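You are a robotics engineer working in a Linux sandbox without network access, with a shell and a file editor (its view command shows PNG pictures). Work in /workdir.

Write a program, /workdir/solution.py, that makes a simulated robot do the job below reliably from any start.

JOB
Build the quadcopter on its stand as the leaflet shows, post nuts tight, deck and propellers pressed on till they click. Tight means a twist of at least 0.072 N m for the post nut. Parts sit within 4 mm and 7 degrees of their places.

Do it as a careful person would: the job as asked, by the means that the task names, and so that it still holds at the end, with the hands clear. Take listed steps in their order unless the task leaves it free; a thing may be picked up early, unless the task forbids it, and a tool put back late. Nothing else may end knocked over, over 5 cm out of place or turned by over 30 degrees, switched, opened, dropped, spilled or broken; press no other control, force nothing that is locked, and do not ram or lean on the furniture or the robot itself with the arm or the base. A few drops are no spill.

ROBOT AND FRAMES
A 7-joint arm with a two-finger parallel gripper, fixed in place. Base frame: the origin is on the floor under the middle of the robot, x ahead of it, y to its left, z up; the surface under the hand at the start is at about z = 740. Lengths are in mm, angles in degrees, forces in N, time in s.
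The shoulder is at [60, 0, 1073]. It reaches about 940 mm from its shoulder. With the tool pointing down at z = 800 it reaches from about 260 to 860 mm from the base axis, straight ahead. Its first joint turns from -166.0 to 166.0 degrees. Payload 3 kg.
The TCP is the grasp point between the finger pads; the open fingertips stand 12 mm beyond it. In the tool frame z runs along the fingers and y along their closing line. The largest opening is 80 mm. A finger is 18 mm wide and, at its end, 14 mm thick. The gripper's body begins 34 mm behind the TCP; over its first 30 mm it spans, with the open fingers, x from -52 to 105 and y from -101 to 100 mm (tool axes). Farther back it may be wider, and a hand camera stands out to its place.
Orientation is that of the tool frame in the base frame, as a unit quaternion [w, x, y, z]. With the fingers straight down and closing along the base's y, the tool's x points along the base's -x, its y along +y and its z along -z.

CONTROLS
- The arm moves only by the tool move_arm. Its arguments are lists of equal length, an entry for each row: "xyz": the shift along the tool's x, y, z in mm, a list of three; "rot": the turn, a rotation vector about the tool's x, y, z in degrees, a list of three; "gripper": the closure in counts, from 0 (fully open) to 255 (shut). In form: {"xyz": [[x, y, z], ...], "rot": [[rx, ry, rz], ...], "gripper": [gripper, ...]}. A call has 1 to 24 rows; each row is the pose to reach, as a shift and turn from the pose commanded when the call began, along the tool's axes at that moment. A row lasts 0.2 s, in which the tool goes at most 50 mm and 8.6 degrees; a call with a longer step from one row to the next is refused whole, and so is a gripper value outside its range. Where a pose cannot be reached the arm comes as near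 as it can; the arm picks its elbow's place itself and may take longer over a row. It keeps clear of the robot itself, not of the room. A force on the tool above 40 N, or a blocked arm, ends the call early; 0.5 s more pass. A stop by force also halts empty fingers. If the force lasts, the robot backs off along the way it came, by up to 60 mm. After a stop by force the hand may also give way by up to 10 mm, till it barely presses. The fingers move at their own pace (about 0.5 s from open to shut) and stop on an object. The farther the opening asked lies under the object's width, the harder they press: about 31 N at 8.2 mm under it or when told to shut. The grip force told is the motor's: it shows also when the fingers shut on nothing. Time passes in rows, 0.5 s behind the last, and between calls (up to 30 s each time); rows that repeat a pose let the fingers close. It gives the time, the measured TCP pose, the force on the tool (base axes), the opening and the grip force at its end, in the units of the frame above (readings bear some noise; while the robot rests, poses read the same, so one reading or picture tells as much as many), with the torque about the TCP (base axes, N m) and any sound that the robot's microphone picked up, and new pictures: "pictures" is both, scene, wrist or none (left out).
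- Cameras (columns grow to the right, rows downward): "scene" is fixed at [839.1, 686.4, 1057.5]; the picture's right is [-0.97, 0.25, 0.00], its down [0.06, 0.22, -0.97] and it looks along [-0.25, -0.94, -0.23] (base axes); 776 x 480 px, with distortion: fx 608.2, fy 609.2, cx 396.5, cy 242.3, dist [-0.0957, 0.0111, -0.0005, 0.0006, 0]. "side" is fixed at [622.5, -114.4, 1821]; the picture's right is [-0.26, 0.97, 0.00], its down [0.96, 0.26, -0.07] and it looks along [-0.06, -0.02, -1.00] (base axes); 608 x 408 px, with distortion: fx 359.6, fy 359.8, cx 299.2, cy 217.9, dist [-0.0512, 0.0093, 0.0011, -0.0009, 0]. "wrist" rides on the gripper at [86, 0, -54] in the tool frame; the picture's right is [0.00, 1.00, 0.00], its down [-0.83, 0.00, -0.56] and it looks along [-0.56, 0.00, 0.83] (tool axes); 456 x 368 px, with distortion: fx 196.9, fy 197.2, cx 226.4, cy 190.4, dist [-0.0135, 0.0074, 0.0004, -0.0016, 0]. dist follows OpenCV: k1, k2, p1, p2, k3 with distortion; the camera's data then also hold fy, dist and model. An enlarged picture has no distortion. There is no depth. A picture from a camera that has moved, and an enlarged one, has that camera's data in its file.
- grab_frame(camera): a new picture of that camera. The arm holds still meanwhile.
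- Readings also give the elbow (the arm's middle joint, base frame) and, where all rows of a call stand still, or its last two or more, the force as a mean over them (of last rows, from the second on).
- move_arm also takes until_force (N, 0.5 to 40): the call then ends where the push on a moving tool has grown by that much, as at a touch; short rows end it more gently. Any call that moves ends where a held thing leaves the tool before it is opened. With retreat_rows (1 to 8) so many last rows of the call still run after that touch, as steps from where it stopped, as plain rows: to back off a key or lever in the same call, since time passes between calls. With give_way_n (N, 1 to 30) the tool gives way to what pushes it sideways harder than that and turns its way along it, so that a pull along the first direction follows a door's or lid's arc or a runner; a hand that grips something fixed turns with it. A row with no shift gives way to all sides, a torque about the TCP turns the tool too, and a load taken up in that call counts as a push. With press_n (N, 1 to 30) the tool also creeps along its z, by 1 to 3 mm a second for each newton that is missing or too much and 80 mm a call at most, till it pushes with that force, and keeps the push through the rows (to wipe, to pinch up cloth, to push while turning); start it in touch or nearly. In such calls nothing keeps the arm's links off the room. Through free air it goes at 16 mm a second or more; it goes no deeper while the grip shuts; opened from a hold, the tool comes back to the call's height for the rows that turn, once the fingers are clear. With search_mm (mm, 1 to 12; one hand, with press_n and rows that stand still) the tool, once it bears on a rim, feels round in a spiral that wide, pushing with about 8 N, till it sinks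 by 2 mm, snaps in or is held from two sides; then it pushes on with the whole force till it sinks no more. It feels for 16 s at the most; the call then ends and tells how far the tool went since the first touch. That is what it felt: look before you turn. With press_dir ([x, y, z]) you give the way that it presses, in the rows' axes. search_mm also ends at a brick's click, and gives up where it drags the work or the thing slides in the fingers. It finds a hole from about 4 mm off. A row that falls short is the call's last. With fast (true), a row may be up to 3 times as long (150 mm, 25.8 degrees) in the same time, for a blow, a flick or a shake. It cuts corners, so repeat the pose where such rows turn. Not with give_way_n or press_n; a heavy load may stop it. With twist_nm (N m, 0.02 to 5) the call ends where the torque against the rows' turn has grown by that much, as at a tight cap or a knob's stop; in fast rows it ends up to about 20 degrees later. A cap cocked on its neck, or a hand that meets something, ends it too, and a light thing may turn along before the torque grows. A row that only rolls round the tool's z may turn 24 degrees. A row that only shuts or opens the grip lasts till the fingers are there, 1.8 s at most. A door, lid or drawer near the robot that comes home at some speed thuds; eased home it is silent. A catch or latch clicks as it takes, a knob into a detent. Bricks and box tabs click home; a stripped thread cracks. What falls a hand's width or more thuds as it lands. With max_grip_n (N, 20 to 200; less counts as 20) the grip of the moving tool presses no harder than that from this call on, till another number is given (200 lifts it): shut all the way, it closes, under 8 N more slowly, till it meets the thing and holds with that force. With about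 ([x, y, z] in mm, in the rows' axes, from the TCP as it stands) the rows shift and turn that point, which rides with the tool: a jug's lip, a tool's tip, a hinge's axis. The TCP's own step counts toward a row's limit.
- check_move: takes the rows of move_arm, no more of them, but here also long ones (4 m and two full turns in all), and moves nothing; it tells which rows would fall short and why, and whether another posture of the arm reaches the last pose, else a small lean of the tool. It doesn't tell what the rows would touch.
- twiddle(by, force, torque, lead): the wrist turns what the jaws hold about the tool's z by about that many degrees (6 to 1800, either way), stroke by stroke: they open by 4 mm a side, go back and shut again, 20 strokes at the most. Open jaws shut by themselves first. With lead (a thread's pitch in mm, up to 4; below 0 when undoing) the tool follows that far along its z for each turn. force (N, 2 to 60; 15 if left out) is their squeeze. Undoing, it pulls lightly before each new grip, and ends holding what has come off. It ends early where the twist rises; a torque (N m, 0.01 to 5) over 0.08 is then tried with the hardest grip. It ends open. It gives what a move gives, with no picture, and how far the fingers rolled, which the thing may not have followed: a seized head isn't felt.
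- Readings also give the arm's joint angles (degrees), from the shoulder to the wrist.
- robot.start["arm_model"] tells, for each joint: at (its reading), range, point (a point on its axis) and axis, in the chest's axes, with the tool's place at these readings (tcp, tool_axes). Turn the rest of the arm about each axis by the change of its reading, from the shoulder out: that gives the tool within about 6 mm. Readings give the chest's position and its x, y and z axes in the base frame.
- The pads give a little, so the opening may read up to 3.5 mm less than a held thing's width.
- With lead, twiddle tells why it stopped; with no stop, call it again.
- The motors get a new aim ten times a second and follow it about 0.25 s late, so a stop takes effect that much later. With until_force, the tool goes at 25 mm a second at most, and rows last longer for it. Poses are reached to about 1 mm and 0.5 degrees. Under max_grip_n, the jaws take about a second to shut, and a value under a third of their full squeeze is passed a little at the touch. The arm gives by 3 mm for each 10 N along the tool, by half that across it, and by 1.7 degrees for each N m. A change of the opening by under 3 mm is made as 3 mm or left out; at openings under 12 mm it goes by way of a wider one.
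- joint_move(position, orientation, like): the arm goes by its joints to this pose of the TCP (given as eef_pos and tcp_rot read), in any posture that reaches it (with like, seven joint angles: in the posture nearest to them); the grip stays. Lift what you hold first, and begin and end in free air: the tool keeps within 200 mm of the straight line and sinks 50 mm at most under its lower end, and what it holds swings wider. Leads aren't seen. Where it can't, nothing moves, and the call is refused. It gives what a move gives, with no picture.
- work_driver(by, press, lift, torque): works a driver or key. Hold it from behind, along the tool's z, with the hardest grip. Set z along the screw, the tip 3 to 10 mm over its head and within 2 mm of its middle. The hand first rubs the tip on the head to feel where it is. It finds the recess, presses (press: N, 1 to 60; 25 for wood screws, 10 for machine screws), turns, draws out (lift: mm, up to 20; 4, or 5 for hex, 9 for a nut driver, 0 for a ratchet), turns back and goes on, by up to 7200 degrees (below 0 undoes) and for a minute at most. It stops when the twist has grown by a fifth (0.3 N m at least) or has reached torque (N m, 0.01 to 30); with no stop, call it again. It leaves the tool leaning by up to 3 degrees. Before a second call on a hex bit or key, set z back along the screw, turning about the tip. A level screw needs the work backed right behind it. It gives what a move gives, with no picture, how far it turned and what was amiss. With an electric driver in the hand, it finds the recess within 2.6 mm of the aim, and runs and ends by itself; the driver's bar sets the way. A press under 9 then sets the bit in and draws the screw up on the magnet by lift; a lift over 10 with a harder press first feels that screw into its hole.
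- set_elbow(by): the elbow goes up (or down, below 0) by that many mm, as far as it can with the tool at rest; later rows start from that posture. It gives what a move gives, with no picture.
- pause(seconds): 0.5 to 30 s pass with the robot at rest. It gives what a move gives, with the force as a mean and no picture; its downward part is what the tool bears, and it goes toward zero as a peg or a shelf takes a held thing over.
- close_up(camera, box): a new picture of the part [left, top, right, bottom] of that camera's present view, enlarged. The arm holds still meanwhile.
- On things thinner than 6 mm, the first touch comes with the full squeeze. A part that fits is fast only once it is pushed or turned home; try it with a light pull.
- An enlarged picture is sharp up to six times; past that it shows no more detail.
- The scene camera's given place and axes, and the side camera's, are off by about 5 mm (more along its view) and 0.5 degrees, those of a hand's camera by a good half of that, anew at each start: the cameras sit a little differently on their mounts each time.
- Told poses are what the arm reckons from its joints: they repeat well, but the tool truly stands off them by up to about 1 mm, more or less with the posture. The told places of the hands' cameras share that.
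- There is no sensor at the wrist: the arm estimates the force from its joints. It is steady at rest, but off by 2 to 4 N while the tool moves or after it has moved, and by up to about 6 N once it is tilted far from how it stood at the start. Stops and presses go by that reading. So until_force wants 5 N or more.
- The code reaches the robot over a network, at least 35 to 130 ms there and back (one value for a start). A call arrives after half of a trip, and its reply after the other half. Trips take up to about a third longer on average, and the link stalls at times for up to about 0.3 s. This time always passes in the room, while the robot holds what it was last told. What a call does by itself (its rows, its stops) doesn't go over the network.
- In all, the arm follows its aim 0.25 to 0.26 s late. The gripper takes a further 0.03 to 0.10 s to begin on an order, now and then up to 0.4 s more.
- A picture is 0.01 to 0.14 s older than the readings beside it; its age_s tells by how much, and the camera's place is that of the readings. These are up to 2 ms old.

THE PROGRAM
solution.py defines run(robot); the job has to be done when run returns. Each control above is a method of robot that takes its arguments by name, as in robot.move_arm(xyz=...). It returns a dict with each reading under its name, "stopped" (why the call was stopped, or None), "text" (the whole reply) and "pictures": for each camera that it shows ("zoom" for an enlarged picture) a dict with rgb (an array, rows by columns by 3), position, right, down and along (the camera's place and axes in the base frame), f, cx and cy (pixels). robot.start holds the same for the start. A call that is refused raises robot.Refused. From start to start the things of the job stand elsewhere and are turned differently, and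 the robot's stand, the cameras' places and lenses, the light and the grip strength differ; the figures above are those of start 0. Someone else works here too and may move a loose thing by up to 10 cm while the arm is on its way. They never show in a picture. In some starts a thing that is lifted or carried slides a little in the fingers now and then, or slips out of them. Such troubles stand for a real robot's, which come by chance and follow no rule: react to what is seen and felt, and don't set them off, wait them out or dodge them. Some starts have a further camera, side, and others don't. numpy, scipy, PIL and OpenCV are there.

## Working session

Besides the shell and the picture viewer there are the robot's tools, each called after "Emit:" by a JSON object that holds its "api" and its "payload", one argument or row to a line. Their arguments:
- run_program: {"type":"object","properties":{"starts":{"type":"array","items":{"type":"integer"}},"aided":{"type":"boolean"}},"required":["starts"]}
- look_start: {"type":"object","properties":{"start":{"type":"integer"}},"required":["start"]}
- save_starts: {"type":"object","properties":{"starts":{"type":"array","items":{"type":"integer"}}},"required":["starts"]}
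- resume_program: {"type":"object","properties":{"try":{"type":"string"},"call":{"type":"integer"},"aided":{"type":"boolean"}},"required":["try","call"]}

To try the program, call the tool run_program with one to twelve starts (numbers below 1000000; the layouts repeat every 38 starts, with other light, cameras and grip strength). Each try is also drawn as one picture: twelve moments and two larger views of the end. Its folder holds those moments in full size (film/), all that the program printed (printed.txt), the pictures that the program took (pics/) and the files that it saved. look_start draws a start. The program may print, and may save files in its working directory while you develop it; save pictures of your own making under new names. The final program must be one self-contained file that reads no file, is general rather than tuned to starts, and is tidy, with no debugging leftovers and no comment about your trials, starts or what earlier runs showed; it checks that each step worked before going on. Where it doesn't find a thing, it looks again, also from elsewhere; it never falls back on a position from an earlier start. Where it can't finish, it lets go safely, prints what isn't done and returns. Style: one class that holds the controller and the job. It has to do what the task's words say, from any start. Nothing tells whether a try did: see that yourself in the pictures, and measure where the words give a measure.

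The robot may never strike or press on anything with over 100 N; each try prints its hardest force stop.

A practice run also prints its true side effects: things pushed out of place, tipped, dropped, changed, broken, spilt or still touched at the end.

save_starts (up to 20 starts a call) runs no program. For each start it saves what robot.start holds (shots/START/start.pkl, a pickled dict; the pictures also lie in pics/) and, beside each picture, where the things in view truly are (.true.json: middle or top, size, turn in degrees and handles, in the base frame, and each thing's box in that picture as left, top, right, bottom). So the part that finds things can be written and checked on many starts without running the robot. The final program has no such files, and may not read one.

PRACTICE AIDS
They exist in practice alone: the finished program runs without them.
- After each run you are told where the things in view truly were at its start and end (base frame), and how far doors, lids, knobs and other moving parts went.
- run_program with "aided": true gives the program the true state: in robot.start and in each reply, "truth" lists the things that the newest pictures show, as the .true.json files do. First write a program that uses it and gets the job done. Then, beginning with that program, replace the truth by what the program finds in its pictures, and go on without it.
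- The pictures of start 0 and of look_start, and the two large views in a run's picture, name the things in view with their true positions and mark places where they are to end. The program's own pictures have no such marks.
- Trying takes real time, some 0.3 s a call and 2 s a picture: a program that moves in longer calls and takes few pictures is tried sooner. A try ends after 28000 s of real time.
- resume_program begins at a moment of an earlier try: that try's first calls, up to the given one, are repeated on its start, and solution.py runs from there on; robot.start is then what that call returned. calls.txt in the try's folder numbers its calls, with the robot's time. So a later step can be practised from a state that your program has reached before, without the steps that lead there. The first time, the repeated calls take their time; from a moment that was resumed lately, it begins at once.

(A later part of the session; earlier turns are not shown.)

```bash
cd /workdir; grep -nE "DROP|SETBACK|grasp|DRAG|set down|not |NOT" runs/028_start108/log.txt | cut -c1-150 | sed -n '50,140p'; tail -5 runs/028_start108/printed.txt | cut -c1-200
```

```text
286:[1133 t1872] set down power board [-160.   -4.    0.] yaw -162.5 tilt 0.1
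291:[1151 t1904] grasp power board grip [-0.   0.  -8.5] yaw 180 lean 0 w 53.9 o 63.90000000000015
296:[1175 t1944] set down power board [  16. -356.    0.] yaw -82.6 tilt 0.1
301:[1194 t1975] grasp power board grip [ 0.   0.  -8.5] yaw -0 lean 0 w 53.9 o 63.90000000000032
306:[1216 t2012] set down power board [-160. -164.    0.] yaw 9.1 tilt 0.1
311:[1235 t2044] grasp power board grip [ 0.   0.  -8.5] yaw 90 lean 0 w 53.9 o 63.900000000000205
316:[1255 t2076] set down power board [ 160. -356.    0.] yaw -81.8 tilt 0.1
321:[1274 t2107] grasp power board grip [ 0.   0.  -8.5] yaw -0 lean 0 w 53.9 o 63.900000000000546
326:[1294 t2140] set down power board [ -48. -308.    0.] yaw -11.2 tilt 0.1
327:[1294 t2140] SETBACK the power board could not be taken
335:[1347 t2210] grasp power board grip [ 0.   0.  -8.5] yaw 90 lean 0 w 53.9 o 63.90000000000009
340:[1369 t2254] set down power board [  48. -244.    0.] yaw 77.9 tilt 0.1
345:[1387 t2284] grasp power board grip [ 0.   0.  -8.5] yaw -0 lean 0 w 53.9 o 63.900000000000205
350:[1408 t2321] set down power board [ 160. -292.    0.] yaw -82.1 tilt 0.1
355:[1427 t2356] grasp power board grip [ 0.   0.  -8.5] yaw -0 lean 0 w 53.9 o 63.90000000000032
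360:[1448 t2391] set down power board [ 160. -164.    0.] yaw 7.0 tilt 0.1
365:[1466 t2420] grasp power board grip [ 0.   0.  -8.5] yaw -0 lean 0 w 53.9 o 63.90000000000009
370:[1487 t2455] set down power board [ -48. -196.    0.] yaw 6.4 tilt 0.1
375:[1506 t2486] grasp power board grip [ 0.   0.  -8.5] yaw 90 lean 0 w 53.9 o 63.90000000000032
380:[1526 t2523] set down power board [-160.  -84.    0.] yaw 56.7 tilt 0.1
385:[1544 t2553] grasp power board grip [ 0.   0.  -8.5] yaw 90 lean 0 w 53.9 o 63.90000000000032
390:[1567 t2594] set down power board [-144.  300.    0.] yaw -123.9 tilt 0.1
395:[1585 t2624] grasp power board grip [ 0.   0.  -8.5] yaw 90 lean 0 w 53.9 o 63.90000000000009
400:[1606 t2660] set down power board [ 80. 172.   0.] yaw 55.2 tilt 0.1
405:[1624 t2690] grasp power board grip [ 0.   0.  -8.5] yaw -0 lean 0 w 53.9 o 63.90000000000009
410:[1646 t2726] set down power board [160.  60.   0.] yaw -84.2 tilt 0.1
411:[1646 t2726] SETBACK the power board could not be taken
421:[1684 t2797] grasp power board grip [ 0.   0.  -8.5] yaw -0 lean 0 w 53.9 o 63.900000000000034
426:[1709 t2836] set down power board [  80. -164.    0.] yaw 6.4 tilt 0.1
431:[1728 t2868] grasp power board grip [ 0.   0.  -8.5] yaw 90 lean 0 w 53.9 o 63.90000000000009
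436:[1750 t2906] set down power board [  64. -356.    0.] yaw 6.5 tilt 0.1
441:[1769 t2938] grasp power board grip [ 0.   0.  -8.5] yaw 90 lean 0 w 53.9 o 63.90000000000009
446:[1789 t2979] set down power board [-112. -148.    0.] yaw 57.2 tilt 0.1
451:[1807 t3010] grasp power board grip [ 0.   0.  -8.5] yaw -0 lean 0 w 53.9 o 63.90000000000009
456:[1830 t3047] set down power board [-112.  220.    0.] yaw -143.1 tilt 0.1
461:[1848 t3081] grasp power board grip [ 0.   0.  -8.5] yaw 90 lean 0 w 53.9 o 63.90000000000015
466:[1869 t3118] set down power board [-144.  124.    0.] yaw 165.8 tilt 0.1
471:[1888 t3150] grasp power board grip [ 0.   0.  -8.5] yaw 90 lean 0 w 53.9 o 63.90000000000009
476:[1911 t3191] set down power board [-160.   -4.    0.] yaw -165.1 tilt 0.1
481:[1929 t3222] grasp power board grip [ 0.   0.  -8.5] yaw 90 lean 0 w 53.9 o 63.90000000000009
486:[1952 t3259] set down power board [ 16. 140.   0.] yaw 5.1 tilt 0.1
491:[1971 t3291] grasp power board grip [-0.  -0.  -8.5] yaw -90 lean 0 w 53.9 o 63.9
496:[1995 t3333] set down power board [160.  -4.   0.] yaw -176.3 tilt 0.1
497:[1995 t3333] SETBACK the power board could not be taken
507:[2033 t3402] grasp power board grip [ 0.   0.  -8.5] yaw -0 lean 0 w 53.9 o 63.900000000000205
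512:[2055 t3440] set down power board [ 144. -100.    0.] yaw -66.7 tilt 0.1
517:[2073 t3471] DRAG power board [141.73 -94.95   4.33] yaw -67.8 tilt 0.1 tool [141.72 -94.94  14.98] yaw 22.2 tilt 0.1
524:[2099 t3532] grasp power board grip [ 0.   0.  -8.5] yaw 90 lean 0 w 53.9 o 63.900000000000205
529:[2123 t3571] set down power board [ 128. -212.    0.] yaw 112.1 tilt 0.1
534:[2141 t3602] grasp power board grip [ 0.   0.  -8.5] yaw -0 lean 0 w 53.9 o 63.90000000000009
539:[2163 t3637] set down power board [  16. -196.    0.] yaw -69.7 tilt 0.1
544:[2181 t3669] grasp power board grip [-0.  -0.  -8.5] yaw -90 lean 0 w 53.9 o 63.90000000000009
549:[2201 t3706] set down power board [  80. -148.    0.] yaw 159.0 tilt 0.1
554:[2219 t3736] grasp power board grip [ 0.   0.  -8.5] yaw 90 lean 0 w 53.9 o 63.90000000000009
559:[2242 t3773] set down power board [ -48. -164.    0.] yaw -119.0 tilt 0.1
564:[2261 t3805] grasp power board grip [ 0.   0.  -8.5] yaw -0 lean 0 w 53.9 o 63.90000000000009
569:[2281 t3841] set down power board [ -32. -228.    0.] yaw -97.2 tilt 0.1
574:[2299 t3875] grasp power board grip [ 0.   0.  -8.5] yaw -0 lean 0 w 53.9 o 63.90000000000009
579:[2320 t3909] set down power board [  32. -196.    0.] yaw -7.9 tilt 0.1
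580:[2320 t3909] SETBACK the power board could not be taken
585:[2356 t3950] grasp power board grip [-0.   0.   9.5] yaw -0 lean 0 w 53.9 o 63.90000000000009
608:[2420 t4026] grasp lying nut grip [-0.   0.  13.5] yaw -0 lean 0 w 14 o 24.000000000000114
613:[2439 t4052] set down lying nut [   5.99 -195.27    0.  ] yaw -173.1 tilt 0.1
615:[2445 t4059] grasp lying nut grip [ 6.12  0.   15.65] yaw -0 lean 45 w 14 o 24
620:[2472 t4094] set down nut [   0. -196.    0.] yaw -172.7 tilt 0.1
622:[2479 t4102] grasp nut grip [-0.  0. 16.] yaw -0 lean 0 w 14 o 24.000000000000227
652:[2517 t4396] SETBACK the nut did not run down its post
656:[2529 t4415] set down nut [  16. -196.    0.] yaw 73.3 tilt 0.1
658:[2536 t4424] grasp nut grip [-0.  0. 16.] yaw -0 lean 0 w 14 o 24.000000000000114
684:[2568 t4609] SETBACK the nut did not run down its post
692:[2593 t4646] set down nut [ 128. -308.    0.] yaw 70.0 tilt 0.1
694:[2600 t4655] grasp nut grip [-0.  0. 16.] yaw -0 lean 0 w 14 o 24.000000000000114
699:[2619 t4680] SETBACK the plate does not look as it should
707:[2645 t4720] set down nut [ -48. -164.    0.] yaw -89.9 tilt 0.1
711:[2681 t4761] grasp nut grip [-0. -0. 16.] yaw 60 lean 0 w 14 o 24
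712:[2685 t4766] SETBACK the nut has moved
715:[2693 t4776] grasp nut grip [ 0. -0. 16.] yaw 120 lean 0 w 14 o 24
716:[2697 t4782] SETBACK the nut has moved
719:[2707 t4792] grasp nut grip [-0. -0. 16.] yaw 30 lean 0 w 14 o 24
724:[2727 t4821] SETBACK the plate does not look as it should
732:[2752 t4859] set down nut [  48. -292.    0.] yaw -135.0 tilt 0.1
736:[2784 t4898] grasp nut grip [-0. -0. 16.] yaw 60 lean 0 w 14 o 24
741:[2805 t4927] SETBACK the plate does not look as it should
749:[2830 t4965] set down nut [ -48. -164.    0.] yaw -160.1 tilt 0.1
754:[2857 t5003] grasp nut grip [-0.  0. 16.] yaw -0 lean 0 w 14 o 24.000000000000114
759:[2877 t5032] SETBACK the plate does not look as it should
767:[2901 t5067] set down nut [-128.  236.    0.] yaw -89.7 tilt 0.1
Giving up: the nut could not be fitted
Not fitted: 4 x nut, 1 x camera, 1 x autopilot, 1 x deck, 1 x battery, 2 x white propeller, 2 x orange propeller
3 drops
```

```bash
cd /workdir; cat dev/p5.py
```

```text
    # ------------------------------------------------------------ the job

    def survey(self, kinds):
        """Look over the bench again for the loose parts of some kinds."""
        near, wide = self.overview()
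        self.take_stock(near, wide, kinds)
        self.carve(near + wide)

    def get_ready(self):
        """Find the stand, calibrate the camera on it, and map the bench with its parts."""
        for _ in range(3):
            try:
                first = self.find_stand()
                near, wide = self.overview()
                self.calibrate(first + near)
                self.chart(near + wide)
                self.take_stock(near, wide, [kind for kind in SHAPES if kind != "nut"])
                return self.carve(near + wide)
            except Setback as why:
                self.report(why)
        raise Setback("the bench could not be mapped")

    def twiddle(self, by, **options):
        """Turn the nut between the fingers. Returns how far they rolled, and whether the twist was reached."""
        reply = self.command("twiddle", by=by, lead=PITCH * np.sign(by), **options)
        self.opening = self.width
        return abs(reply.get("fingers rolled", 0.0)), "torque" in str(reply["stopped"])

    def tighten(self):
        """Run the held nut down its post until it is tight, and let it go. One that binds is taken off again."""
        held, self.held, turned = self.held, None, 0.0
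        for twist in TWISTS:
            rolled, tight = self.twiddle(1800, torque=twist)
            turned += rolled
            if tight and turned > RUN_DOWN:
                self.held = held
                return self.let_go(2)
        for _ in range(3):
            self.twiddle(-1800)
            if abs(self.width - held["width"]) < 3:
                self.held, self.opening = held, 0
                raise Setback("the nut did not run down its post")
        raise Stuck("a nut neither goes down its post nor comes off")

    def press_on(self, thing, force):
        """Press the middle of a seated part with the shut fingertips."""
        face = thing["pose"] @ pose(z=PRESS_FACE[family(thing["kind"])])
        cloud, turn = self.nearby(face[:3, 3]), yaw_of(self.tool) - yaw_of(face)
        for lean, yaw in itertools.product((0, 12, -12), sorted(QUARTERS, key=lambda yaw: abs(wrap(yaw - turn)))):
            tool = pose(*face[:3, 3], yaw_of(face) + yaw, lean) @ DOWN @ pose(9 * np.sign(lean), 0, -12)
            if self.ease(raised(tool, 3), 0, cloud) > 1:
                self.travel(raised(tool, 35))
                self.jaws(0)
                self.settle(raised(tool, 5))
                self.descend(raised(tool, -3), 6.0)
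                self.push(force, 10)
                self.glide(raised(self.tool, HOVER), 15.0)
                self.jaws(40)
                return
        raise Setback(f"the fingers have no room over the {thing['kind']}")

    def press_home(self):
        """Press the held part on until it clicks: the deck in the grip, else with the fingertips after letting go."""
        if self.held["kind"] == "deck" and not self.clicked:
            self.push(25, 10)
        thing = self.let_go(2)
        self.loose.append(thing)
        for force in (25, 30, 30):
            if not self.clicked:
                self.press_on(thing, force)
        if not self.clicked:
            raise Setback(f"the {thing['kind']} does not click")
        self.forget(thing)
        return thing

    def recover(self):
        """Lift the hand clear, put down what it still holds, and open it."""
        self.glide(raised(self.tool, max(0.0, self.table + 110 - self.tool[2, 3])), 15.0)
        if self.held:
            self.set_down()
        self.jaws(80)

    def report(self, why):
        print("Trying again:", why)

    def install(self, kind, seats, fasten=None):
        """Fit a part of a kind in one of some seats, check it, and try again after setbacks. Returns the part."""
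        for attempt in range(8):
            try:
                if attempt:
                    self.recover()
                if attempt in (3, 6):
                    self.survey(list(SHAPES))
                self.make_way({"kind": kind, "pose": seats[0][0]["pose"] @ seats[0][1]})
                base, offset = self.fetch(kind, seats)
                self.insert(base, offset)
                thing = fasten() if fasten else self.let_go(2)
            except Setback as why:
                self.report(why)
                continue
            seated = self.inspect(thing, base["pose"] @ offset)
            if seated or fasten:
                if not seated:
                    thing["pose"] = base["pose"] @ offset
                    print(f"The {kind} is fastened, but the pictures do not confirm its place.")
                self.built.append(thing)
                return thing
            self.report(f"the {kind} does not sit right")
            self.loose.append(thing)
        raise Setback(f"the {kind} could not be fitted")

    def build(self):
        """The leaflet's steps."""
        stand = {"kind": "stand", "pose": self.stand}
        plate = self.install("plate", [(stand, pose(z=19.3))])
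        arms = {yaw: self.install(kind, [(plate, pose(yaw=yaw) @ pose(58.15, 0, 3.2))])
                for kind, yaw in (("red arm", 45), ("red arm", 315), ("black arm", 135), ("black arm", 225))}
        self.install("power board", [(plate, pose(z=7.6, yaw=yaw)) for yaw in QUARTERS])
        for post in QUARTERS:
            seats = [(plate, pose(yaw=post) @ pose(20, 20, 10.9, yaw)) for yaw in range(0, 360, 45)]
            self.install("nut", seats, self.tighten)
        self.install("camera", [(plate, pose(48, 0, 3.1))])
        self.install("autopilot", [(plate, pose(z=26.8))])
        deck = self.install("deck", [(plate, pose(z=34.7, yaw=yaw)) for yaw in ENDS], self.press_home)
        self.install("battery", [(deck, pose(z=3.8, yaw=yaw)) for yaw in ENDS])
        for corner, colour in ((45, "white"), (225, "white"), (135, "orange"), (315, "orange")):
            seats = [(arms[corner], pose(54.9, 0, 23.3, yaw)) for yaw in ENDS]
            self.install(colour + " propeller", seats, self.press_home)

    def retire(self):
        """End with empty, open fingers high over the bench. A part that finds no free place is set down below."""
        for _ in range(3):
            try:
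                self.recover()
                self.glide(raised(self.tool, max(0.0, self.table + 220 - self.tool[2, 3])))
                return
            except Setback as why:
                self.report(why)
        if self.held:
            with contextlib.suppress(Setback):
                self.descend(raised(self.tool, self.table + 12 - self.tool[2, 3]), stride=3.0)
                self.let_go()

    def work(self):
        """Do the job as far as it goes, and tell what is left."""
        try:
            self.get_ready()
            self.build()
        except Exception as why:  # Whatever ends the job early, the hand still has to get clear.
            print("Giving up:", why)
        self.retire()
        left = {kind: COUNTS.get(kind, 1) - sum(thing["kind"] == kind for thing in self.built) for kind in SHAPES}
        left = [f"{count} x {kind}" for kind, count in left.items() if count and kind != "lying nut"]
        print("Not fitted: " + ", ".join(left) if left else "The quadcopter is built.")


def run(robot):
    QuadcopterBuilder(robot).work()
```

```bash
cd /workdir; sed -n 1,330p dev/p4.py
```

```text
    # ------------------------------------------------------------ measuring parts

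    def corners(self, thing):
        return apply(thing["pose"], self.models[thing["kind"]]["corners"])

    def middle(self, thing):
        return apply(thing["pose"], self.models[thing["kind"]]["middle"])

    def apart(self, thing, other):
        return norm(self.middle(thing) - self.middle(other))

    def neighbours(self, thing):
        """The known things that may hide some of a thing."""
        return [other for other in self.loose + self.built if other is not thing and self.apart(thing, other) < 130]

    def forget(self, thing):
        self.loose = [other for other in self.loose if other is not thing]

    def sight(self, thing):
        """Look down on a loose part; if it has been moved, find it by its colours. Returns a picture of it, or None."""
        expected, model = self.middle(thing), self.models[thing["kind"]]
        others = [other for other in self.loose if other is not thing]
        for aims, away in ((AIMS, 0), (AIMS[2:], 90)):
            self.look_down(expected, 220, aims, away)
            view = self.shoot(self.corners(thing), 14)
            place, shown = self.fit(model, thing["pose"], [view], (4, 4, 1, 1, 1, 4), (4, 3, 2, 1.4, 1, 0.7))
            if shown > 0.75:
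                thing["pose"] = place
                return view
            view = self.shoot(expected, 150)
            found = [{"kind": kind, "pose": T, "score": score} for kind in guises(thing["kind"])
                     for score, T in self.spot(kind, view, lambda p: norm(p - expected, axis=1) < 170, 3,
                                               others + self.built + [self.leaflet]) if score > 0.35]
            found = [item for item in found if all(self.apart(item, other) > 14 for other in others)]
            if shown > 0.55:
                found.append({"kind": thing["kind"], "pose": place, "score": shown})
            if found:
                thing.update(max(found, key=lambda item: item["score"] - norm(self.middle(item) - expected) / 900))
                if norm(self.middle(thing) - expected) > 40:
                    self.look_down(self.middle(thing), 220, aims)
                return self.shoot(self.corners(thing), 14)
        return None

    def locate(self, thing):
        """Look at a loose part from two sides or more, and measure it and what is around it."""
        views = None
        if not thing.pop("fallen", False) and thing["pose"][2, 2] > 0.9 and not self.is_astray(thing):
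            if view := self.sight(thing):
                self.look_down(self.middle(thing), 190, AIMS[2:], away=70)
                views = [view, self.shoot(self.corners(thing), 14)]
        if not (views and self.measure(thing, views)):
            views = self.rummage(thing)
        if not views:
            self.forget(thing)
            raise Setback(f"the {thing['kind']} is not where it was")
        self.mend_map(thing, views)

    def measure(self, thing, views):
        """Fit a loose part to pictures: it may lie flat, on a block, or aslant. Tells whether they show it."""
        centre = self.middle(thing)
        places = [(kind, place) for kind in guises(thing["kind"])
                  for _, place in self.spot(kind, views[0], lambda p: norm(p - centre, axis=1) < 70, 1)]
        guesses = [(thing["kind"], thing["pose"])] + [(kind, T @ lie) for lie in LIES for kind, T in places]
        blockers, best = [other for other in self.built if self.apart(thing, other) < 130], (0.0, None, None)
        for kind, guess in guesses:
            T, shown = self.fit(self.models[kind], guess, views, (4, 4, 6, 6, 6, 5), (4, 3, 2, 1.4, 1, 0.7, 0.5),
                                blockers)
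            best = max(best, (shown, kind, T), key=lambda item: item[0])
            if shown > 0.88:
                break
        if best[0] > 0.55:
            thing.update(kind=best[1], pose=self.laid(*best, views, blockers))
        return best[0] > 0.55

    def laid(self, shown, kind, T, views, blockers):
        """A measured pose made likelier: level if the pictures allow that, and not below the table."""
        model = self.models[kind]
        if kind == "lying nut":
            T = T @ pose(z=7) @ pose(roll=-np.degrees(np.arctan2(T[2, 1], T[2, 2]))) @ pose(z=-7)
        if T[2, 2] > np.cos(np.radians(4)):
            level = pose(*T[:3, 3], yaw_of(T))
            level, fine = self.fit(model, level, views, (1, 1, 1, 0, 0, 1), (1.5, 1, 0.7, 0.5), blockers)
            T = level if fine > shown - 0.06 else T
        sunk = self.table - 0.6 - apply(T, model["corners"])[:, 2].min()
        if sunk > 0 and T[2, 2] > 0.7:
            T = self.fit(model, raised(T, sunk), views, (2, 2, 0, 0, 0, 1), (2.5, 1.5, 1), blockers)[0]
        return T

    def evidence(self, view, colours, known):
        """Layers that speak for a new thing: one for each colour, weak on known things and the floor; two for edges.

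        The edges' layers hold their strength along the cosine and sine of twice their direction.
        """
        floor = ~self.within(grown(self.regions["table"], -1), self.bare(view)[1])
        layers = []
        for colour in colours:
            old = self.outline(view, known, (colour, None, "grey" if colour == "black" else None))
            weak = grown(old | floor, 2) | (colour in ("steel", "label"))
            layers.append(self.mask(view, colour) * np.where(weak, 0.7, 1.5) - 0.5)
        down, right = np.gradient(view["tone"], axis=(0, 1))
        edges = np.sum((down - 1j * right) ** 2, axis=2)
        edges *= np.clip((np.sqrt(np.abs(edges)) - 0.02) / 0.06, 0, 1) / (np.abs(edges) + 1e-9)
        return np.dstack(layers + [edges.real, edges.imag]).astype(np.float32)

    def tally(self, aspects, poses, views, images):
        """How well a part in each of many poses explains the evidence in some pictures: by colours, and by edges."""
        colour = edge = 0.0
        for view, image in zip(views, images):
            local = inv(view["told"] @ self.mount) @ poses
            turn, place = local[:, :3, :3].transpose(0, 2, 1), local[:, None, :3, 3]
            sight = ((place @ local[:, :3, :3])[:, 0] @ aspects["sight"].T).argmax(1)
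            pixels = (project(view, aspects[key][sight] @ turn + place) for key in ("specks", "edges"))
            specks, edges = (cv2.remap(image, where.astype(np.float32), None, cv2.INTER_LINEAR) for where in pixels)
            shades = np.take_along_axis(specks, aspects["shades"][sight][..., None], axis=2)
            colour += shades.mean(axis=(1, 2)) * aspects["area"][sight] / aspects["area"].max()
            along = aspects["along"][sight] @ turn
            along = (along[..., :2] - along[..., 2:] * place[..., :2] / place[..., 2:]) @ (1, 1j)
            edge += np.mean((edges[..., -2:] @ (1, -1j) * along ** 2).real / (np.abs(along) ** 2 + 0.02), axis=1)
        return colour / len(views), edge / len(views)

    def scatter(self, skin, views, images, centre, radius, count=20000):
        """Random poses of a part, about flat on any of its sides, that touch the space which new colours point to."""
        cells = np.mgrid[-radius:radius:3, -radius:radius:3, 1:90:3].reshape(3, -1, 30).T + (*centre[:2], self.table)
        pixels = [project(view, apply(inv(view["told"] @ self.mount), cells)).astype(np.float32) for view in views]
        weights = np.exp(3 * sum(cv2.remap(image[..., :-2].max(2) + 0.5, where, None, cv2.INTER_NEAREST)
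                                 for image, where in zip(images, pixels)).ravel().astype(float))
        angles = self.random.normal(size=(count, 3)) * (0.2, 0.2, 9)
        turns = Rotation.from_euler("xyz", angles) * WAYS_UP[self.random.integers(len(WAYS_UP), size=count)]
        spots = self.random.choice(cells.reshape(-1, 3), count, p=weights / weights.sum())
        return poses_of(turns, spots - turns.apply(self.random.choice(skin, count)))

    def climb(self, aspects, views, evidence, centre, radius):
        """Let random poses of a part climb by random steps. Returns the best one of each way to lie, best first."""
        poses, skin = None, aspects["skin"]
        for size, keep, copies in ((4, 1500, 0), (4, 600, 3), (3, 300, 6), (2, 150, 10), (1.2, 80, 12), (0.7, 80, 12)):
            images = [cv2.GaussianBlur(sharp, (0, 0), size * view["f"] / 320) for view, sharp in zip(views, evidence)]
            if poses is None:
                poses = self.scatter(skin, views, images, centre, radius)
            for _ in range(copies // 2 + 1):
                tries = jolted(poses, skin, size, copies, self.random) if copies else poses
                tries[:, 2, 3] = np.maximum(tries[:, 2, 3], self.table - (tries[:, 2, :3] @ skin.T).min(1))
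                colour, edge = self.tally(aspects, tries, views, images)
                scores = (colour + (1 + size) * edge).reshape(copies + 1, -1)
                poses = tries[scores.argmax(0) * len(poses) + np.arange(len(poses))]
            poses = poses[np.argsort(-scores.max(0))]
            ways = np.einsum("nij,kij->nk", poses[:, :3, :3], WAYS_UP.as_matrix()).argmax(1)
            firsts = np.sort(np.unique(ways, return_index=True)[1])
            best, poses = poses[firsts], poses[np.union1d(np.arange(keep), firsts)]
        return best

    def search(self, thing, views, radius):
        """Find a part that lies any way up and on anything, by colours that known things do not explain and by edges.

        Returns its likeliest pose, and the share of its edges that show there; zero unless the pose is plausible.
        """
        model = self.models[thing["kind"]]
        aspects, fits = aspects_of(model), []
        known = [other for other in self.loose + self.built + [self.leaflet, {"kind": "stand", "pose": self.stand}]
                 if other is not thing]
        taken = cKDTree(np.vstack([self.cloud(other) for other in known]))
        evidence = [self.evidence(view, aspects["colours"], known) for view in views]
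        guesses = [thing["pose"], *self.climb(aspects, views, evidence, self.middle(thing), radius)[:10]]
        for size in (7, 4, 0):
            for guess in guesses:
                T, shown = self.fit(model, guess, views, (3, 3, 3, 8, 8, 8), (4, 3, 2, 1.4, 1, 0.7, 0.5), self.built)
                (colour,), (edge,) = self.tally(aspects, T[None], views, evidence)
                clash = np.mean(taken.query(apply(T, model["cloud"]))[0] < 1.2)
                plausible = edge > 0.42 and colour > -0.1 and clash < 0.25
                fits.append((shown + edge + colour - 2 * clash, T, shown * plausible))
            best = max(fits, key=lambda item: item[0])
            guesses = jolted(best[1][None], aspects["skin"], size, 12, self.random)[1:]
        return best[1:]

    def rummage(self, thing):
        """Find and measure a part that has fallen near its last place: first roughly, then from close pictures."""
        if thing["kind"] == "lying nut":
            thing.update(kind="nut", pose=thing["pose"] @ NUT_ON_SIDE)
        size = norm(np.ptp(self.models[thing["kind"]]["corners"], axis=0))
        for radius, aims in ((135, AIMS[2:]), (size / 2 + 12, AIMS[3:])):
            centre, views = self.middle(thing), []
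            for away in (0, 120, 120):
                self.look_down(centre, 220, aims, away, views)
                views.append(self.shoot(centre, radius))
            thing["pose"], shown = self.search(thing, views, radius)
        if thing["kind"] == "nut" and abs(thing["pose"][2, 2]) < 0.7:
            thing.update(kind="lying nut", pose=thing["pose"] @ inv(NUT_ON_SIDE))
        thing["pose"] = self.laid(shown, thing["kind"], thing["pose"], views, self.built)
        return views if shown > 0.55 else None

    def lookup(self, view, image, points):
        """Which of some points a picture shows on the set pixels of an image."""
        pixels = project(view, apply(inv(view["told"] @ self.mount), points)).astype(np.float32)
        return cv2.remap(image.astype(np.uint8), pixels, None, cv2.INTER_NEAREST) > 0

    def mend_map(self, thing, views):
        """Correct the scenery around a part by close pictures: drop what they see through, add wooden blocks."""
        middle = self.middle(thing)
        cells = np.mgrid[-90:90:2, -90:90:2, 0:1].T[0] + (*middle[:2], self.table + 10)
        alike = [other for other in self.loose + self.built
                 if {"brass", "orange"} & set(self.patterns[other["kind"]]["groups"])]
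        alike.append({"kind": "stand", "pose": self.stand})
        wood = self.within(grown(self.regions["mat"], -3), cells)
        for view in views:
            wood &= self.lookup(view, (self.mask(view, "table") > 0.5) & ~grown(self.outline(view, alike), 4), cells)
            empty = grown(self.bare(view)[0] | grown(self.outline(view, [thing]), 3), -round(view["f"] / 80))
            gone = norm(self.scenery - middle, axis=1) < 90
            if gone.any():
                gone[gone] = self.lookup(view, empty, self.scenery[None, gone])[0]
            self.scenery = self.scenery[~gone]
        wood = binary_opening(wood, np.ones((3, 3)))
        self.scenery = np.vstack([self.scenery, cells[wood & ~grown(wood, -2)] - (0, 0, 1)])

    def check_held(self):
        """Measure where the part sits in the fingers, as it may slide or turn. Tells whether it was found there."""
        held, model = self.held, self.models[self.held["kind"]]
        view = {**self.shoot(apply(self.tool @ held["pose"], model["corners"]), 8), "held": []}
        blockers = self.neighbours({**held, "pose": self.tool @ held["pose"]})
        mix = (held["pose"][:3, :3] ** 2).T
        slack = lambda *sizes: np.sqrt(np.r_[mix @ np.square(sizes[:3]), mix @ np.square(sizes[3:])])
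        T, shown = self.fit(model, view["tool"] @ held["pose"], [view], slack(1, 1, 0.3, 0.5, 0.7, 1.5),
                            (1.5, 1, 0.7, 0.5, 0.35), blockers)
        slides = [pose(x, 0, z + 6, 0, turn) @ pose(z=-6) @ held["pose"]
                  for x, z, turn in itertools.product((0, -3, 3), (0, 3.5), (0, -6, 6, -14, 14, -26, 26))]
        twists = [pose(z=6, roll=roll) @ pose(z=-6) @ held["pose"] @ pose(yaw=yaw)
                  for roll, yaw in itertools.product((0, -3.5, 3.5), (0, -6, 6, -13, 13, -21, 21, -30, 30))]
        for enough, guesses, sizes in ((0.75, slides, (3, 1, 3, 0.5, 8, 1.5)), (0.66, twists, (2, 1, 2, 3, 4, 4))):
            if shown < enough:
                other = self.best_fit(model, [view["tool"] @ guess for guess in guesses], [view], slack(*sizes),
                                      (3, 2, 1.4, 1, 0.7, 0.5, 0.35), blockers)
                T, shown = other if other[1] > shown + 0.12 else (T, shown)
        if shown > 0.45:
            held["pose"] = inv(view["tool"]) @ T
        return shown > 0.45

    # ------------------------------------------------------------ taking and setting down

    def ease(self, tool, opening, cloud):
        """The room that the hand has on its way down to a pose; -1 if it cannot get there."""
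        tips = apply(tool, [(x, y * (opening / 2 + 14), 12) for x in (-9, 9) for y in (-1, 1)])
        if tips[:, 2].min() < self.table - 0.8 or self.room(tool, opening, cloud[:400]) < 0:
            return -1.0
        room = min(self.room(tool, opening, cloud), self.room(tool, opening, cloud, fingers=False) - 3)
        for height in np.linspace(0, HOVER, 3 + int(slant_of(tool[:3, 2]) / 4))[1:]:
            if room > 0:
                room = min(room, self.room(raised(tool, height), opening, cloud))
        joints = self.posture(tool) if room > 0 else None
        for height, spare in ((HOVER, 1.0), (110, 0.4), (170, 0.4)):
            joints = None if joints is None else self.posture(raised(tool, height), joints, spare)
        return -1.0 if joints is None else room

    def nearby(self, point, but=None):
        """The obstacles around a point, the nearest first."""
        cloud = self.obstacles(but)
        away = norm(cloud[:, :2] - point[:2], axis=1)
        return cloud[np.argsort(away)[:np.sum(away < 300)]]

    def has_balked(self, tool):
        """Whether about such a pose of the fingertips has been marked twice as being of no avail."""
        tip = apply(tool, TIP)
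        return sum(norm(apply(T, TIP) - tip) < 5 and abs(T[:3, 1] @ tool[:3, 1]) > 0.97 for T in self.balked) > 1

    def bite(self, tool, width, own):
        """The opening at which the pads first touch a part's points; None unless both get a fair hold of it."""
        x, y, z = apply(inv(tool), own).T
        between = y[(np.abs(x) < 9.5) & (np.abs(y) < width / 2 + 12) & (z > -5) & (z < 11)]
        near, far = sorted((between.max(initial=0), -between.min(initial=0)))
        if near > width / 2 - 4 and far < width / 2 + 5 and self.room(tool, width, own, fingers=False) > 2:
            return max(width, 2 * far)
        return None

    def choose_grip(self, thing, ways, fits=lambda grip, width: True):
        """The first of some grips that has good room around a part, else the one with most: (grip, width, opening)."""
        cloud, own, best = self.nearby(self.middle(thing), thing), self.cloud(thing), (0.7, None)
        over = cKDTree(own[:, :2]).query(cloud[:, :2], distance_upper_bound=2.0)[1]
        if np.any(cloud[over < len(own), 2] > own[:, 2].max() + 4):
            return None
        for grip, width in ways:
            tool = thing["pose"] @ grip
            span = None if self.has_balked(tool) else self.bite(tool, width, own)
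            for opening in (min(80, span + 10), span + 5) if span else ():
                room = min(self.ease(tool, opening, cloud), 2.5)
                score = room + (opening - span - 5) / 5
                passes = (self.room(raised(tool, height), opening, own) > 0.3 for height in (0, 6, 12, 20))
                if room > 0.7 and score > best[0] and all(passes) and fits(grip, width):
                    best = score, (grip, width, opening)
            if best[0] > 3.4:
                break
        return best[1]

    def descend(self, goal, force=8.0, stride=1.0):
        """Go down to a pose until a touch; one high up is tried again. Returns how far above it the tool has stayed."""
        left = np.inf
        for _ in range(4):
            stopped = self.glide(goal, stride, until_force=force)["stopped"]
            before, left = left, self.tool[2, 3] - goal[2, 3]
            if left < (1.5 if stopped else 0.4) or before - left < 0.7:
                break
        return left

    def grasp(self, thing, grip, width, opening):
        """Take a part and lift it."""
        model, span = self.models[thing["kind"]], self.bite(thing["pose"] @ grip, width, self.cloud(thing))
        self.balked.append(thing["pose"] @ grip)
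        self.travel(raised(thing["pose"] @ grip, HOVER))
        self.jaws(opening)
        T, shown = self.fit(model, thing["pose"], [self.shoot(self.corners(thing), 8)], (2, 2, 0.15, 0, 0, 2),
                            (2.5, 1.7, 1.1, 0.7, 0.5), self.neighbours(thing))
        if shown < 0.5:
            raise Setback(f"the {thing['kind']} has moved")
        thing["pose"] = T
        self.settle(raised(T @ grip, max(8.0, self.corners(thing)[:, 2].max() + 14 - (T @ grip)[2, 3])))
        if self.descend(T @ grip) > 1.5:
            self.balked.append(T @ grip)
            raise Setback(f"the fingers met something beside the {thing['kind']}")
        self.jaws(0)
        if not width - 4 < self.width < span + 2.5:
            self.jaws(opening)
            raise Setback(f"the fingers did not get the {thing['kind']}")
        self.balked.pop()
        # The jaws centre and square the part; only the error along their faces remains.
        error = step_of(inv(self.tool) @ T @ grip) * (1, 0, 1, 0, 1, 0)
        self.held = {"kind": thing["kind"], "width": self.width, "pose": nudge(error) @ inv(grip)}
        self.forget(thing)
        if T[2, 3] > self.table + 3:
            under = self.cloud(thing)
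            under[:, 2] = self.table + 10
            self.scenery = np.vstack([self.scenery, under[norm(under[:, :2] - self.middle(thing)[:2], axis=1) < 28]])
        self.check_held()
        self.glide(raised(self.tool, HOVER), 15.0)
```

```bash
cd /workdir; sed -n 330,640p dev/p4.py
```

```text
        self.glide(raised(self.tool, HOVER), 15.0)

    def let_go(self, gap=3.5):
        """Open the fingers and lift them off the part. Returns it as a thing."""
        thing = {"kind": self.held["kind"], "pose": self.tool @ self.held["pose"]}
        opening, self.held = min(80.0, max(self.held["width"] + 1 + 2 * gap, self.width)), None
        self.jaws(opening)
        with contextlib.suppress(Setback):
            self.glide(raised(self.tool, HOVER), 15.0)
        return thing

    def free_spots(self):
        """Places on the mat within easy reach, the roomiest first."""
        cloud = self.obstacles()
        spots = apply(self.stand, GRID[::4, ::4][grown(self.regions["mat"], -6)[::4, ::4]])
        room = cKDTree(cloud[:, :2]).query(spots[:, :2])[0]
        reach = norm(spots[:, :2] - self.shoulder[:2], axis=1)
        way = norm(spots - self.tool[:3, 3], axis=1)
        score = np.minimum(room, 90) - np.maximum(np.abs(reach - 530) - 170, 0) / 2 - 0.04 * way
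        chosen = []
        for spot in spots[np.argsort(-score)]:
            if len(chosen) < 150 and all(norm(spot - other) > 20 for other in chosen):
                chosen.append(spot)
        return chosen

    def lowered(self, place, lean=None):
        """The tool's pose that sets the held part down on a place. With lean, the part comes down a little aslant."""
        inside = self.held["pose"]
        tool = place @ inv(inside)
        if lean is not None:
            tool = pose(yaw=yaw_of(tool), pitch=lean) @ DOWN
            tool[:3, 3] = place[:3, 3] - apply(tool, inside[:3, 3])
        low = min(apply(tool @ inside, self.models[self.held["kind"]]["corners"])[:, 2].min(),
                  apply(tool, [(-9, 0, 12), (9, 0, 12)])[:, 2].min() - 0.5)
        return raised(tool, self.table - low)

    def parking(self, wanted, leans):
        """A free place for the held part, best one where it can be taken as wanted, and the first lean that serves."""
        kind, spots, found = self.held["kind"], self.free_spots(), []
        tree = cKDTree(self.obstacles()[:, :2])
        for lean, gap, spot, turn in itertools.product(leans, (16, 6), spots, sorted(range(-180, 180, 20), key=abs)):
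            if len(found) > 200 or found and lean != found[0][1]:
                break
            place = pose(*spot, yaw_of(self.tool @ self.held["pose"]) + turn) @ pose(*-self.models[kind]["middle"][:2])
            thing = {"kind": kind, "pose": place}
            cloud = self.cloud(thing)
            if (tree.query(cloud[:, :2], distance_upper_bound=gap)[0].min() > gap
                    and self.within(self.regions["mat"], cloud).all()
                    and self.ease(self.lowered(place, lean), self.held["width"] + 9, self.nearby(spot)) > 3):
                found.append((thing, lean))
                if wanted(thing):
                    return thing, lean
        if not found:
            raise Setback(f"there is no free place for the {kind}")
        return found[0]

    def set_down(self, wanted=lambda thing: True, leans=()):
        """Put the held part on a free place of the mat; on another one if something is in the way. Returns it."""
        leans = leans or (None, levelling(self.held["pose"][:3, 2]), 0)
        for _ in range(3):
            thing, lean = self.parking(wanted, leans)
            self.travel(raised(self.lowered(thing["pose"], lean), HOVER))
            sure = self.check_held()
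            if self.descend(raised(self.lowered(thing["pose"], lean), -0.3), 6.0, 2.0) < 4 or not sure:
                break
            self.scenery = np.vstack([self.scenery, self.cloud(thing)])
        thing["fallen"] = self.let_go()["pose"][2, 2] < 0.9
        self.loose.append(thing)
        return thing

    def any_grip(self, thing):
        """A grip that serves to shift a part; for one that has tipped over, the one that rights it best."""
        def uprightness(way):
            x, _, z = way[0][2, :3]
            lean = np.radians(levelling(way[0][2, :3]))
            return x * np.sin(lean) - z * np.cos(lean)

        T, ways = thing["pose"], SHIFTS[family(thing["kind"])]
        if T[2, 2] < 0.7:
            ways = [(grip, width) for grip, width in rolled(ways) if (T @ grip)[2, 2] < -0.64]
            return self.choose_grip(thing, sorted(ways, key=uprightness, reverse=True))
        level = inv(T) @ pose(*T[:3, 3], yaw_of(T))
        return self.choose_grip(thing, ways + [(level @ grip, width) for grip, width in ways if slant_of(T[:3, 2]) > 1])

    def slides(self, thing, cloud):
        """Shifts along the mat that take a part away from some points; the best ones first."""
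        centre, own = self.middle(thing), self.cloud(thing)
        beside = cKDTree(cloud[cloud[:, 2] > self.table + 2])
        low = own[own[:, 2] < self.table + 9]
        gap = lambda way: beside.query((low if len(low) else own) + way)[0].min()
        lengths = (22,) if thing["kind"] == "lying nut" else (22, 40, 60, 90)
        # A propeller rolls over unless it is slid about along its blades.
        turns = [turn for turn in range(0, 360, 15) if family(thing["kind"]) != "propeller" or (turn + 30) % 180 <= 60]
        ways = [apply(pose(yaw=yaw_of(thing["pose"]) + turn), (length, 0, 0)) for length in lengths for turn in turns]
        ways = [way for way in ways if min(gap(way * k) for k in np.linspace(0.15, 1, 12)) > min(gap(0), 4) - 0.5
                and self.within(grown(self.regions["table"], -8), centre + way)]
        ways.sort(key=lambda way: norm(way) / 3 - min(gap(way), 30))
        freeing = (way for way in ways if self.any_grip({**thing, "pose": pose(*way) @ thing["pose"]}))
        return list(itertools.islice(freeing, 6)) or ways[:12]

    def any_drag(self, thing):
        """A way to slide a part out of a tight place, or to roll it back upright, as (tool pose, shift); or None."""
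        T, centre, own = thing["pose"], self.middle(thing), self.cloud(thing)
        cloud = self.nearby(centre, thing)
        ways = self.slides(thing, cloud)
        if T[2, 2] < 0.7 and family(thing["kind"]) in HUBS:
            centre = apply(T, HUBS[family(thing["kind"])])
            across = np.cross(T[:3, 0], (0, 0, 28))
            ways.insert(0, across if across @ T[:3, 2] < 0 else -across)
        turns = (90, 270, 0, 180, 45, 135, 225, 315)
        for room, lean, way, turn in itertools.product((3, 0.7), (0, 15, 30), ways, turns):
            tool = pose(*centre, np.degrees(np.arctan2(way[1], way[0])) + turn, lean) @ DOWN @ pose(z=-12)
            while self.room(tool, 0, own) < 1.5:
                tool = raised(tool, 0.5)
            path = (pose(*way * k) @ raised(tool, -2) for k in np.linspace(0, 1, 5))
            if not self.has_balked(tool) and all(self.ease(place, 0, cloud) > room for place in path):
                return tool, way
        return None

    def drag(self, thing, tool, way):
        """Slide a part along under the shut fingertips."""
        self.balked += [tool, tool]
        self.travel(raised(tool, HOVER))
        self.jaws(0)
        if self.descend(raised(tool, -2.5), 6.0, 2.0) > 6:
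            raise Setback(f"the fingers met something over the {thing['kind']}")
        step = np.r_[way @ tool[:3, :3], 0, 0, 0]
        shares = np.r_[np.zeros(5), np.linspace(0.1, 1, 14), 1, 1]
        self.rows([step * share for share in shares], press_n=7, press_dir=(-tool[2, :3]).tolist())
        self.glide(raised(self.tool, 8), 2.0)
        self.glide(raised(self.tool, HOVER), 15.0)
        self.jaws(80)
        thing["pose"] = pose(*way) @ thing["pose"]

    def shift(self, thing, wanted):
        """Bring a measured part nearer to a place where it can be taken as wanted. Returns it."""
        way = self.any_grip(thing)
        # A lying nut spins out of a grip that is askew, so it is rather slid.
        if not way and not (thing["kind"] == "lying nut" and self.any_drag(thing)):
            way = self.choose_grip(thing, askew(SHIFTS[family(thing["kind"])]))
        if way:
            self.grasp(thing, *way)
            return self.set_down(wanted)
        if way := self.any_drag(thing):
            self.drag(thing, *way)
            return thing
        raise Setback(f"the fingers have no room at the {thing['kind']}")

    def is_astray(self, thing):
        """Whether a loose part has come to lie on the stand."""
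        return np.abs(apply(inv(self.stand), self.middle(thing))[:2]).max() < 102

    def make_way(self, coming):
        """Move the loose parts that lie on the stand, or that the fingers could not get at once another is seated."""
        def free(thing, alone=False):
            loose, built = self.loose, self.built
            self.loose, self.built = [] if alone else loose, built + [coming]
            way = self.any_grip(thing)
            self.loose, self.built = loose, built
            return way is not None

        def must_go(thing):
            if self.is_astray(thing):
                return thing["kind"] not in guises(coming["kind"])
            return not free(thing) and (self.any_grip(thing) or not free(thing, alone=True) and self.any_drag(thing))

        for thing in list(self.loose):
            if thing.get("fallen"):
                self.locate(thing)
            stays = thing["kind"] in COUNTS or thing["kind"] != coming["kind"]
            if stays and self.apart(thing, coming) < 220 and must_go(thing):
                self.locate(thing)
                if must_go(thing):
                    self.shift(thing, free)

    def fetch(self, kind, seats):
        """Get a part of a kind into the fingers so that it can go to one of some seats. Returns that seat."""
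        reached = {}

        def fits(grip, width):
            if id(grip) not in reached:
                reached[id(grip)] = self.seat_for(kind, grip, width, seats)
            return reached[id(grip)] is not None

        def plan(thing):
            if thing["kind"] == "lying nut":
                return self.choose_grip(thing, GRIPS["lying nut"])
            return self.choose_grip(thing, GRIPS[family(kind)], fits)

        def effort(thing):
            return not self.is_astray(thing), thing["kind"] != kind, not plan(thing), not self.any_grip(thing)

        if not any(thing["kind"] in guises(kind) for thing in self.loose):
            self.survey(guises(kind))
        things = [thing for thing in self.loose if thing["kind"] in guises(kind)]
        if not things:
            raise Setback(f"no {kind} is to be seen")
        thing = min(things, key=effort)
        for _ in range(8):
            self.locate(thing)
            way = plan(thing)
            if way is None:
                thing = self.shift(thing, plan)
                continue
            self.grasp(thing, *way)
            if thing["kind"] == kind:
                return reached[id(way[0])]
            self.held.update(kind="nut", pose=self.held["pose"] @ NUT_ON_SIDE)
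            thing = self.set_down(plan, leans=(-28, -22))
        raise Setback(f"the {kind} could not be taken")

    # ------------------------------------------------------------ fitting parts

    def clearance(self, kind, tool, width):
        """How far above a pose the fingers have room to let a part go; None if they have none."""
        cloud = self.nearby(tool[:3, 3])
        for room, height in itertools.product((1.2, 0.3), np.arange(0, DROP.get(family(kind), 0) + 0.1, 0.5)):
            if self.ease(raised(tool, height), width + 5, cloud) > room:
                return height
        return None

    def seat_for(self, kind, grip, width, seats):
        """The seat, as (base, offset), that the hand reaches best with a grip; None if it reaches none."""
        choices = []
        for base, offset in seats:
            tool = base["pose"] @ offset @ grip
            joints = self.posture(tool)
            if joints is not None and self.clearance(kind, tool, width) is not None:
                choices.append((abs(joints[6] - self.arm["range"][6].mean()), base, offset))
        return min(choices, key=lambda item: item[0])[1:] if choices else None

    def remeasure(self, base, views):
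        """Fit a part of the build to pictures anew. Tells whether they show it."""
        kind = base["kind"]
        if kind == "plate" and sum(thing["kind"] == "nut" for thing in self.built) == 4:
            kind = "stack"
        blockers = [thing for thing in self.built if thing is not base and (kind, thing["kind"]) != ("stack", "nut")]
        T, shown = self.fit(self.models[kind], base["pose"], views, (1, 1, 0.4, 0.1, 0.1, 1),
                            (2, 1.4, 1, 0.7, 0.5, 0.35), blockers)
        if shown > 0.45:
            base["pose"] = T
        return shown > 0.45

    def line_up(self, base, offset):
        """Bring the held part just over the height at which it enters its seat. Returns the tool's pose when seated."""
        kind = self.held["kind"]
        entry = ENTRY[family(kind)]
        goal = lambda: base["pose"] @ offset @ inv(self.held["pose"])
        scene = np.vstack([apply(base["pose"] @ offset, self.models[kind]["corners"]), self.corners(base)])
        # A propeller's blade hides the motor from straight above, so the first look is from beside it.
        self.travel(raised(goal(), entry + 45) @ pose(y=28 if family(kind) == "propeller" else 0))
        for look in range(4):
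            sure = look > 1 or self.check_held()
            seen = self.remeasure(base, [self.shoot(scene, 4)])
            if not look and not (sure and seen):
                raise Setback(f"the {base['kind'] if sure else kind} does not look as it should")
            miss = step_of(inv(self.tool) @ raised(goal(), entry + 3))
            if norm(miss[:2]) < 0.45 and abs(miss[2]) < 1.5 and norm(miss[3:]) < 0.6:
                break
            blocked = self.clearance(kind, raised(goal(), 1.0), self.held["width"] - 2) is None
            if blocked or kind == "nut" and not self.runs_true():
                raise Setback(f"the {kind} has slid in the fingers")
            self.glide(raised(goal(), entry + 3), 12.0)
        return goal()

    def runs_true(self):
        """Whether the held nut sits on the axis about which the wrist turns."""
        return norm(self.held["pose"][:2, 3]) < 2.2 and slant_of(self.held["pose"][:3, 2]) < 4

    def push(self, force, count, **options):
        """Press straight down with a force for some rows, and ease off again."""
        self.rows([np.zeros(6)] * count, press_n=force, press_dir=(-self.tool[2, :3]).tolist(), **options)
        self.glide(raised(self.tool, 0.3 * max(self.force[2] - 4, 0)))

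    def insert(self, base, offset):
        """Lower the held part into its seat. If it stays on the rim, line it up again and feel for the way in."""
        kind = self.held["kind"]
        for attempt in range(3):
            goal = self.line_up(base, offset)
            drop = self.clearance(kind, goal, self.held["width"])
            drop = DROP.get(family(kind), 0) if drop is None else drop
            short = goal[2, 3] + drop + SHORT.get(family(kind), 2.5)
            self.clicked = False
            self.descend(raised(goal, drop or -1.0), 7.0)
            if attempt and self.tool[2, 3] > short and not drop:
                self.push(8, 3, search_mm=2.5)
            if self.tool[2, 3] < short or self.clicked:
                return
            self.glide(raised(self.tool, ENTRY[family(kind)] + 10), 15.0)
        raise Setback(f"the {kind} does not go into its seat")

    def inspect(self, thing, seat):
        """Measure a part that has been let go at its seat, from two sides or more. Tells whether it sits there."""
        model = self.models[thing["kind"]]
        round_part = family(thing["kind"]) in ("nut", "propeller")
        guesses = ([np.eye(4), pose(z=4), pose(z=5, pitch=6), pose(z=5, pitch=-6)]
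                   + [pose(x, y, 3) for x, y in ((5, 0), (-5, 0), (0, 5), (0, -5))]
                   + [pose(yaw=yaw) for yaw in (-5, 5, -11, 11, -18, 18) if round_part])
        views = [self.shoot(apply(seat, model["corners"]), 8)]
        for enough in (0.6, 0.55, 0.45):
            with contextlib.suppress(Setback):
                self.look_down(seat[:3, 3], 170, AIMS[1:], away=70)
                views.append(self.shoot(apply(seat, model["corners"]), 8))
            fits = [self.fit(model, seat @ guess, views, (2, 2, 2, 2, 2, 2), (2.5, 1.7, 1.1, 0.7, 0.5), self.built)
                    for guess in guesses]
            thing["pose"], shown = max(fits, key=lambda item: item[1] + 0.04 * (item is fits[0]))
            off = step_of(inv(seat) @ thing["pose"])
            if shown > enough and norm(off[:2]) < 3 and abs(off[2]) < 3 and norm(off[3:5 if round_part else 6]) < 3.5:
                return True
        return False
```

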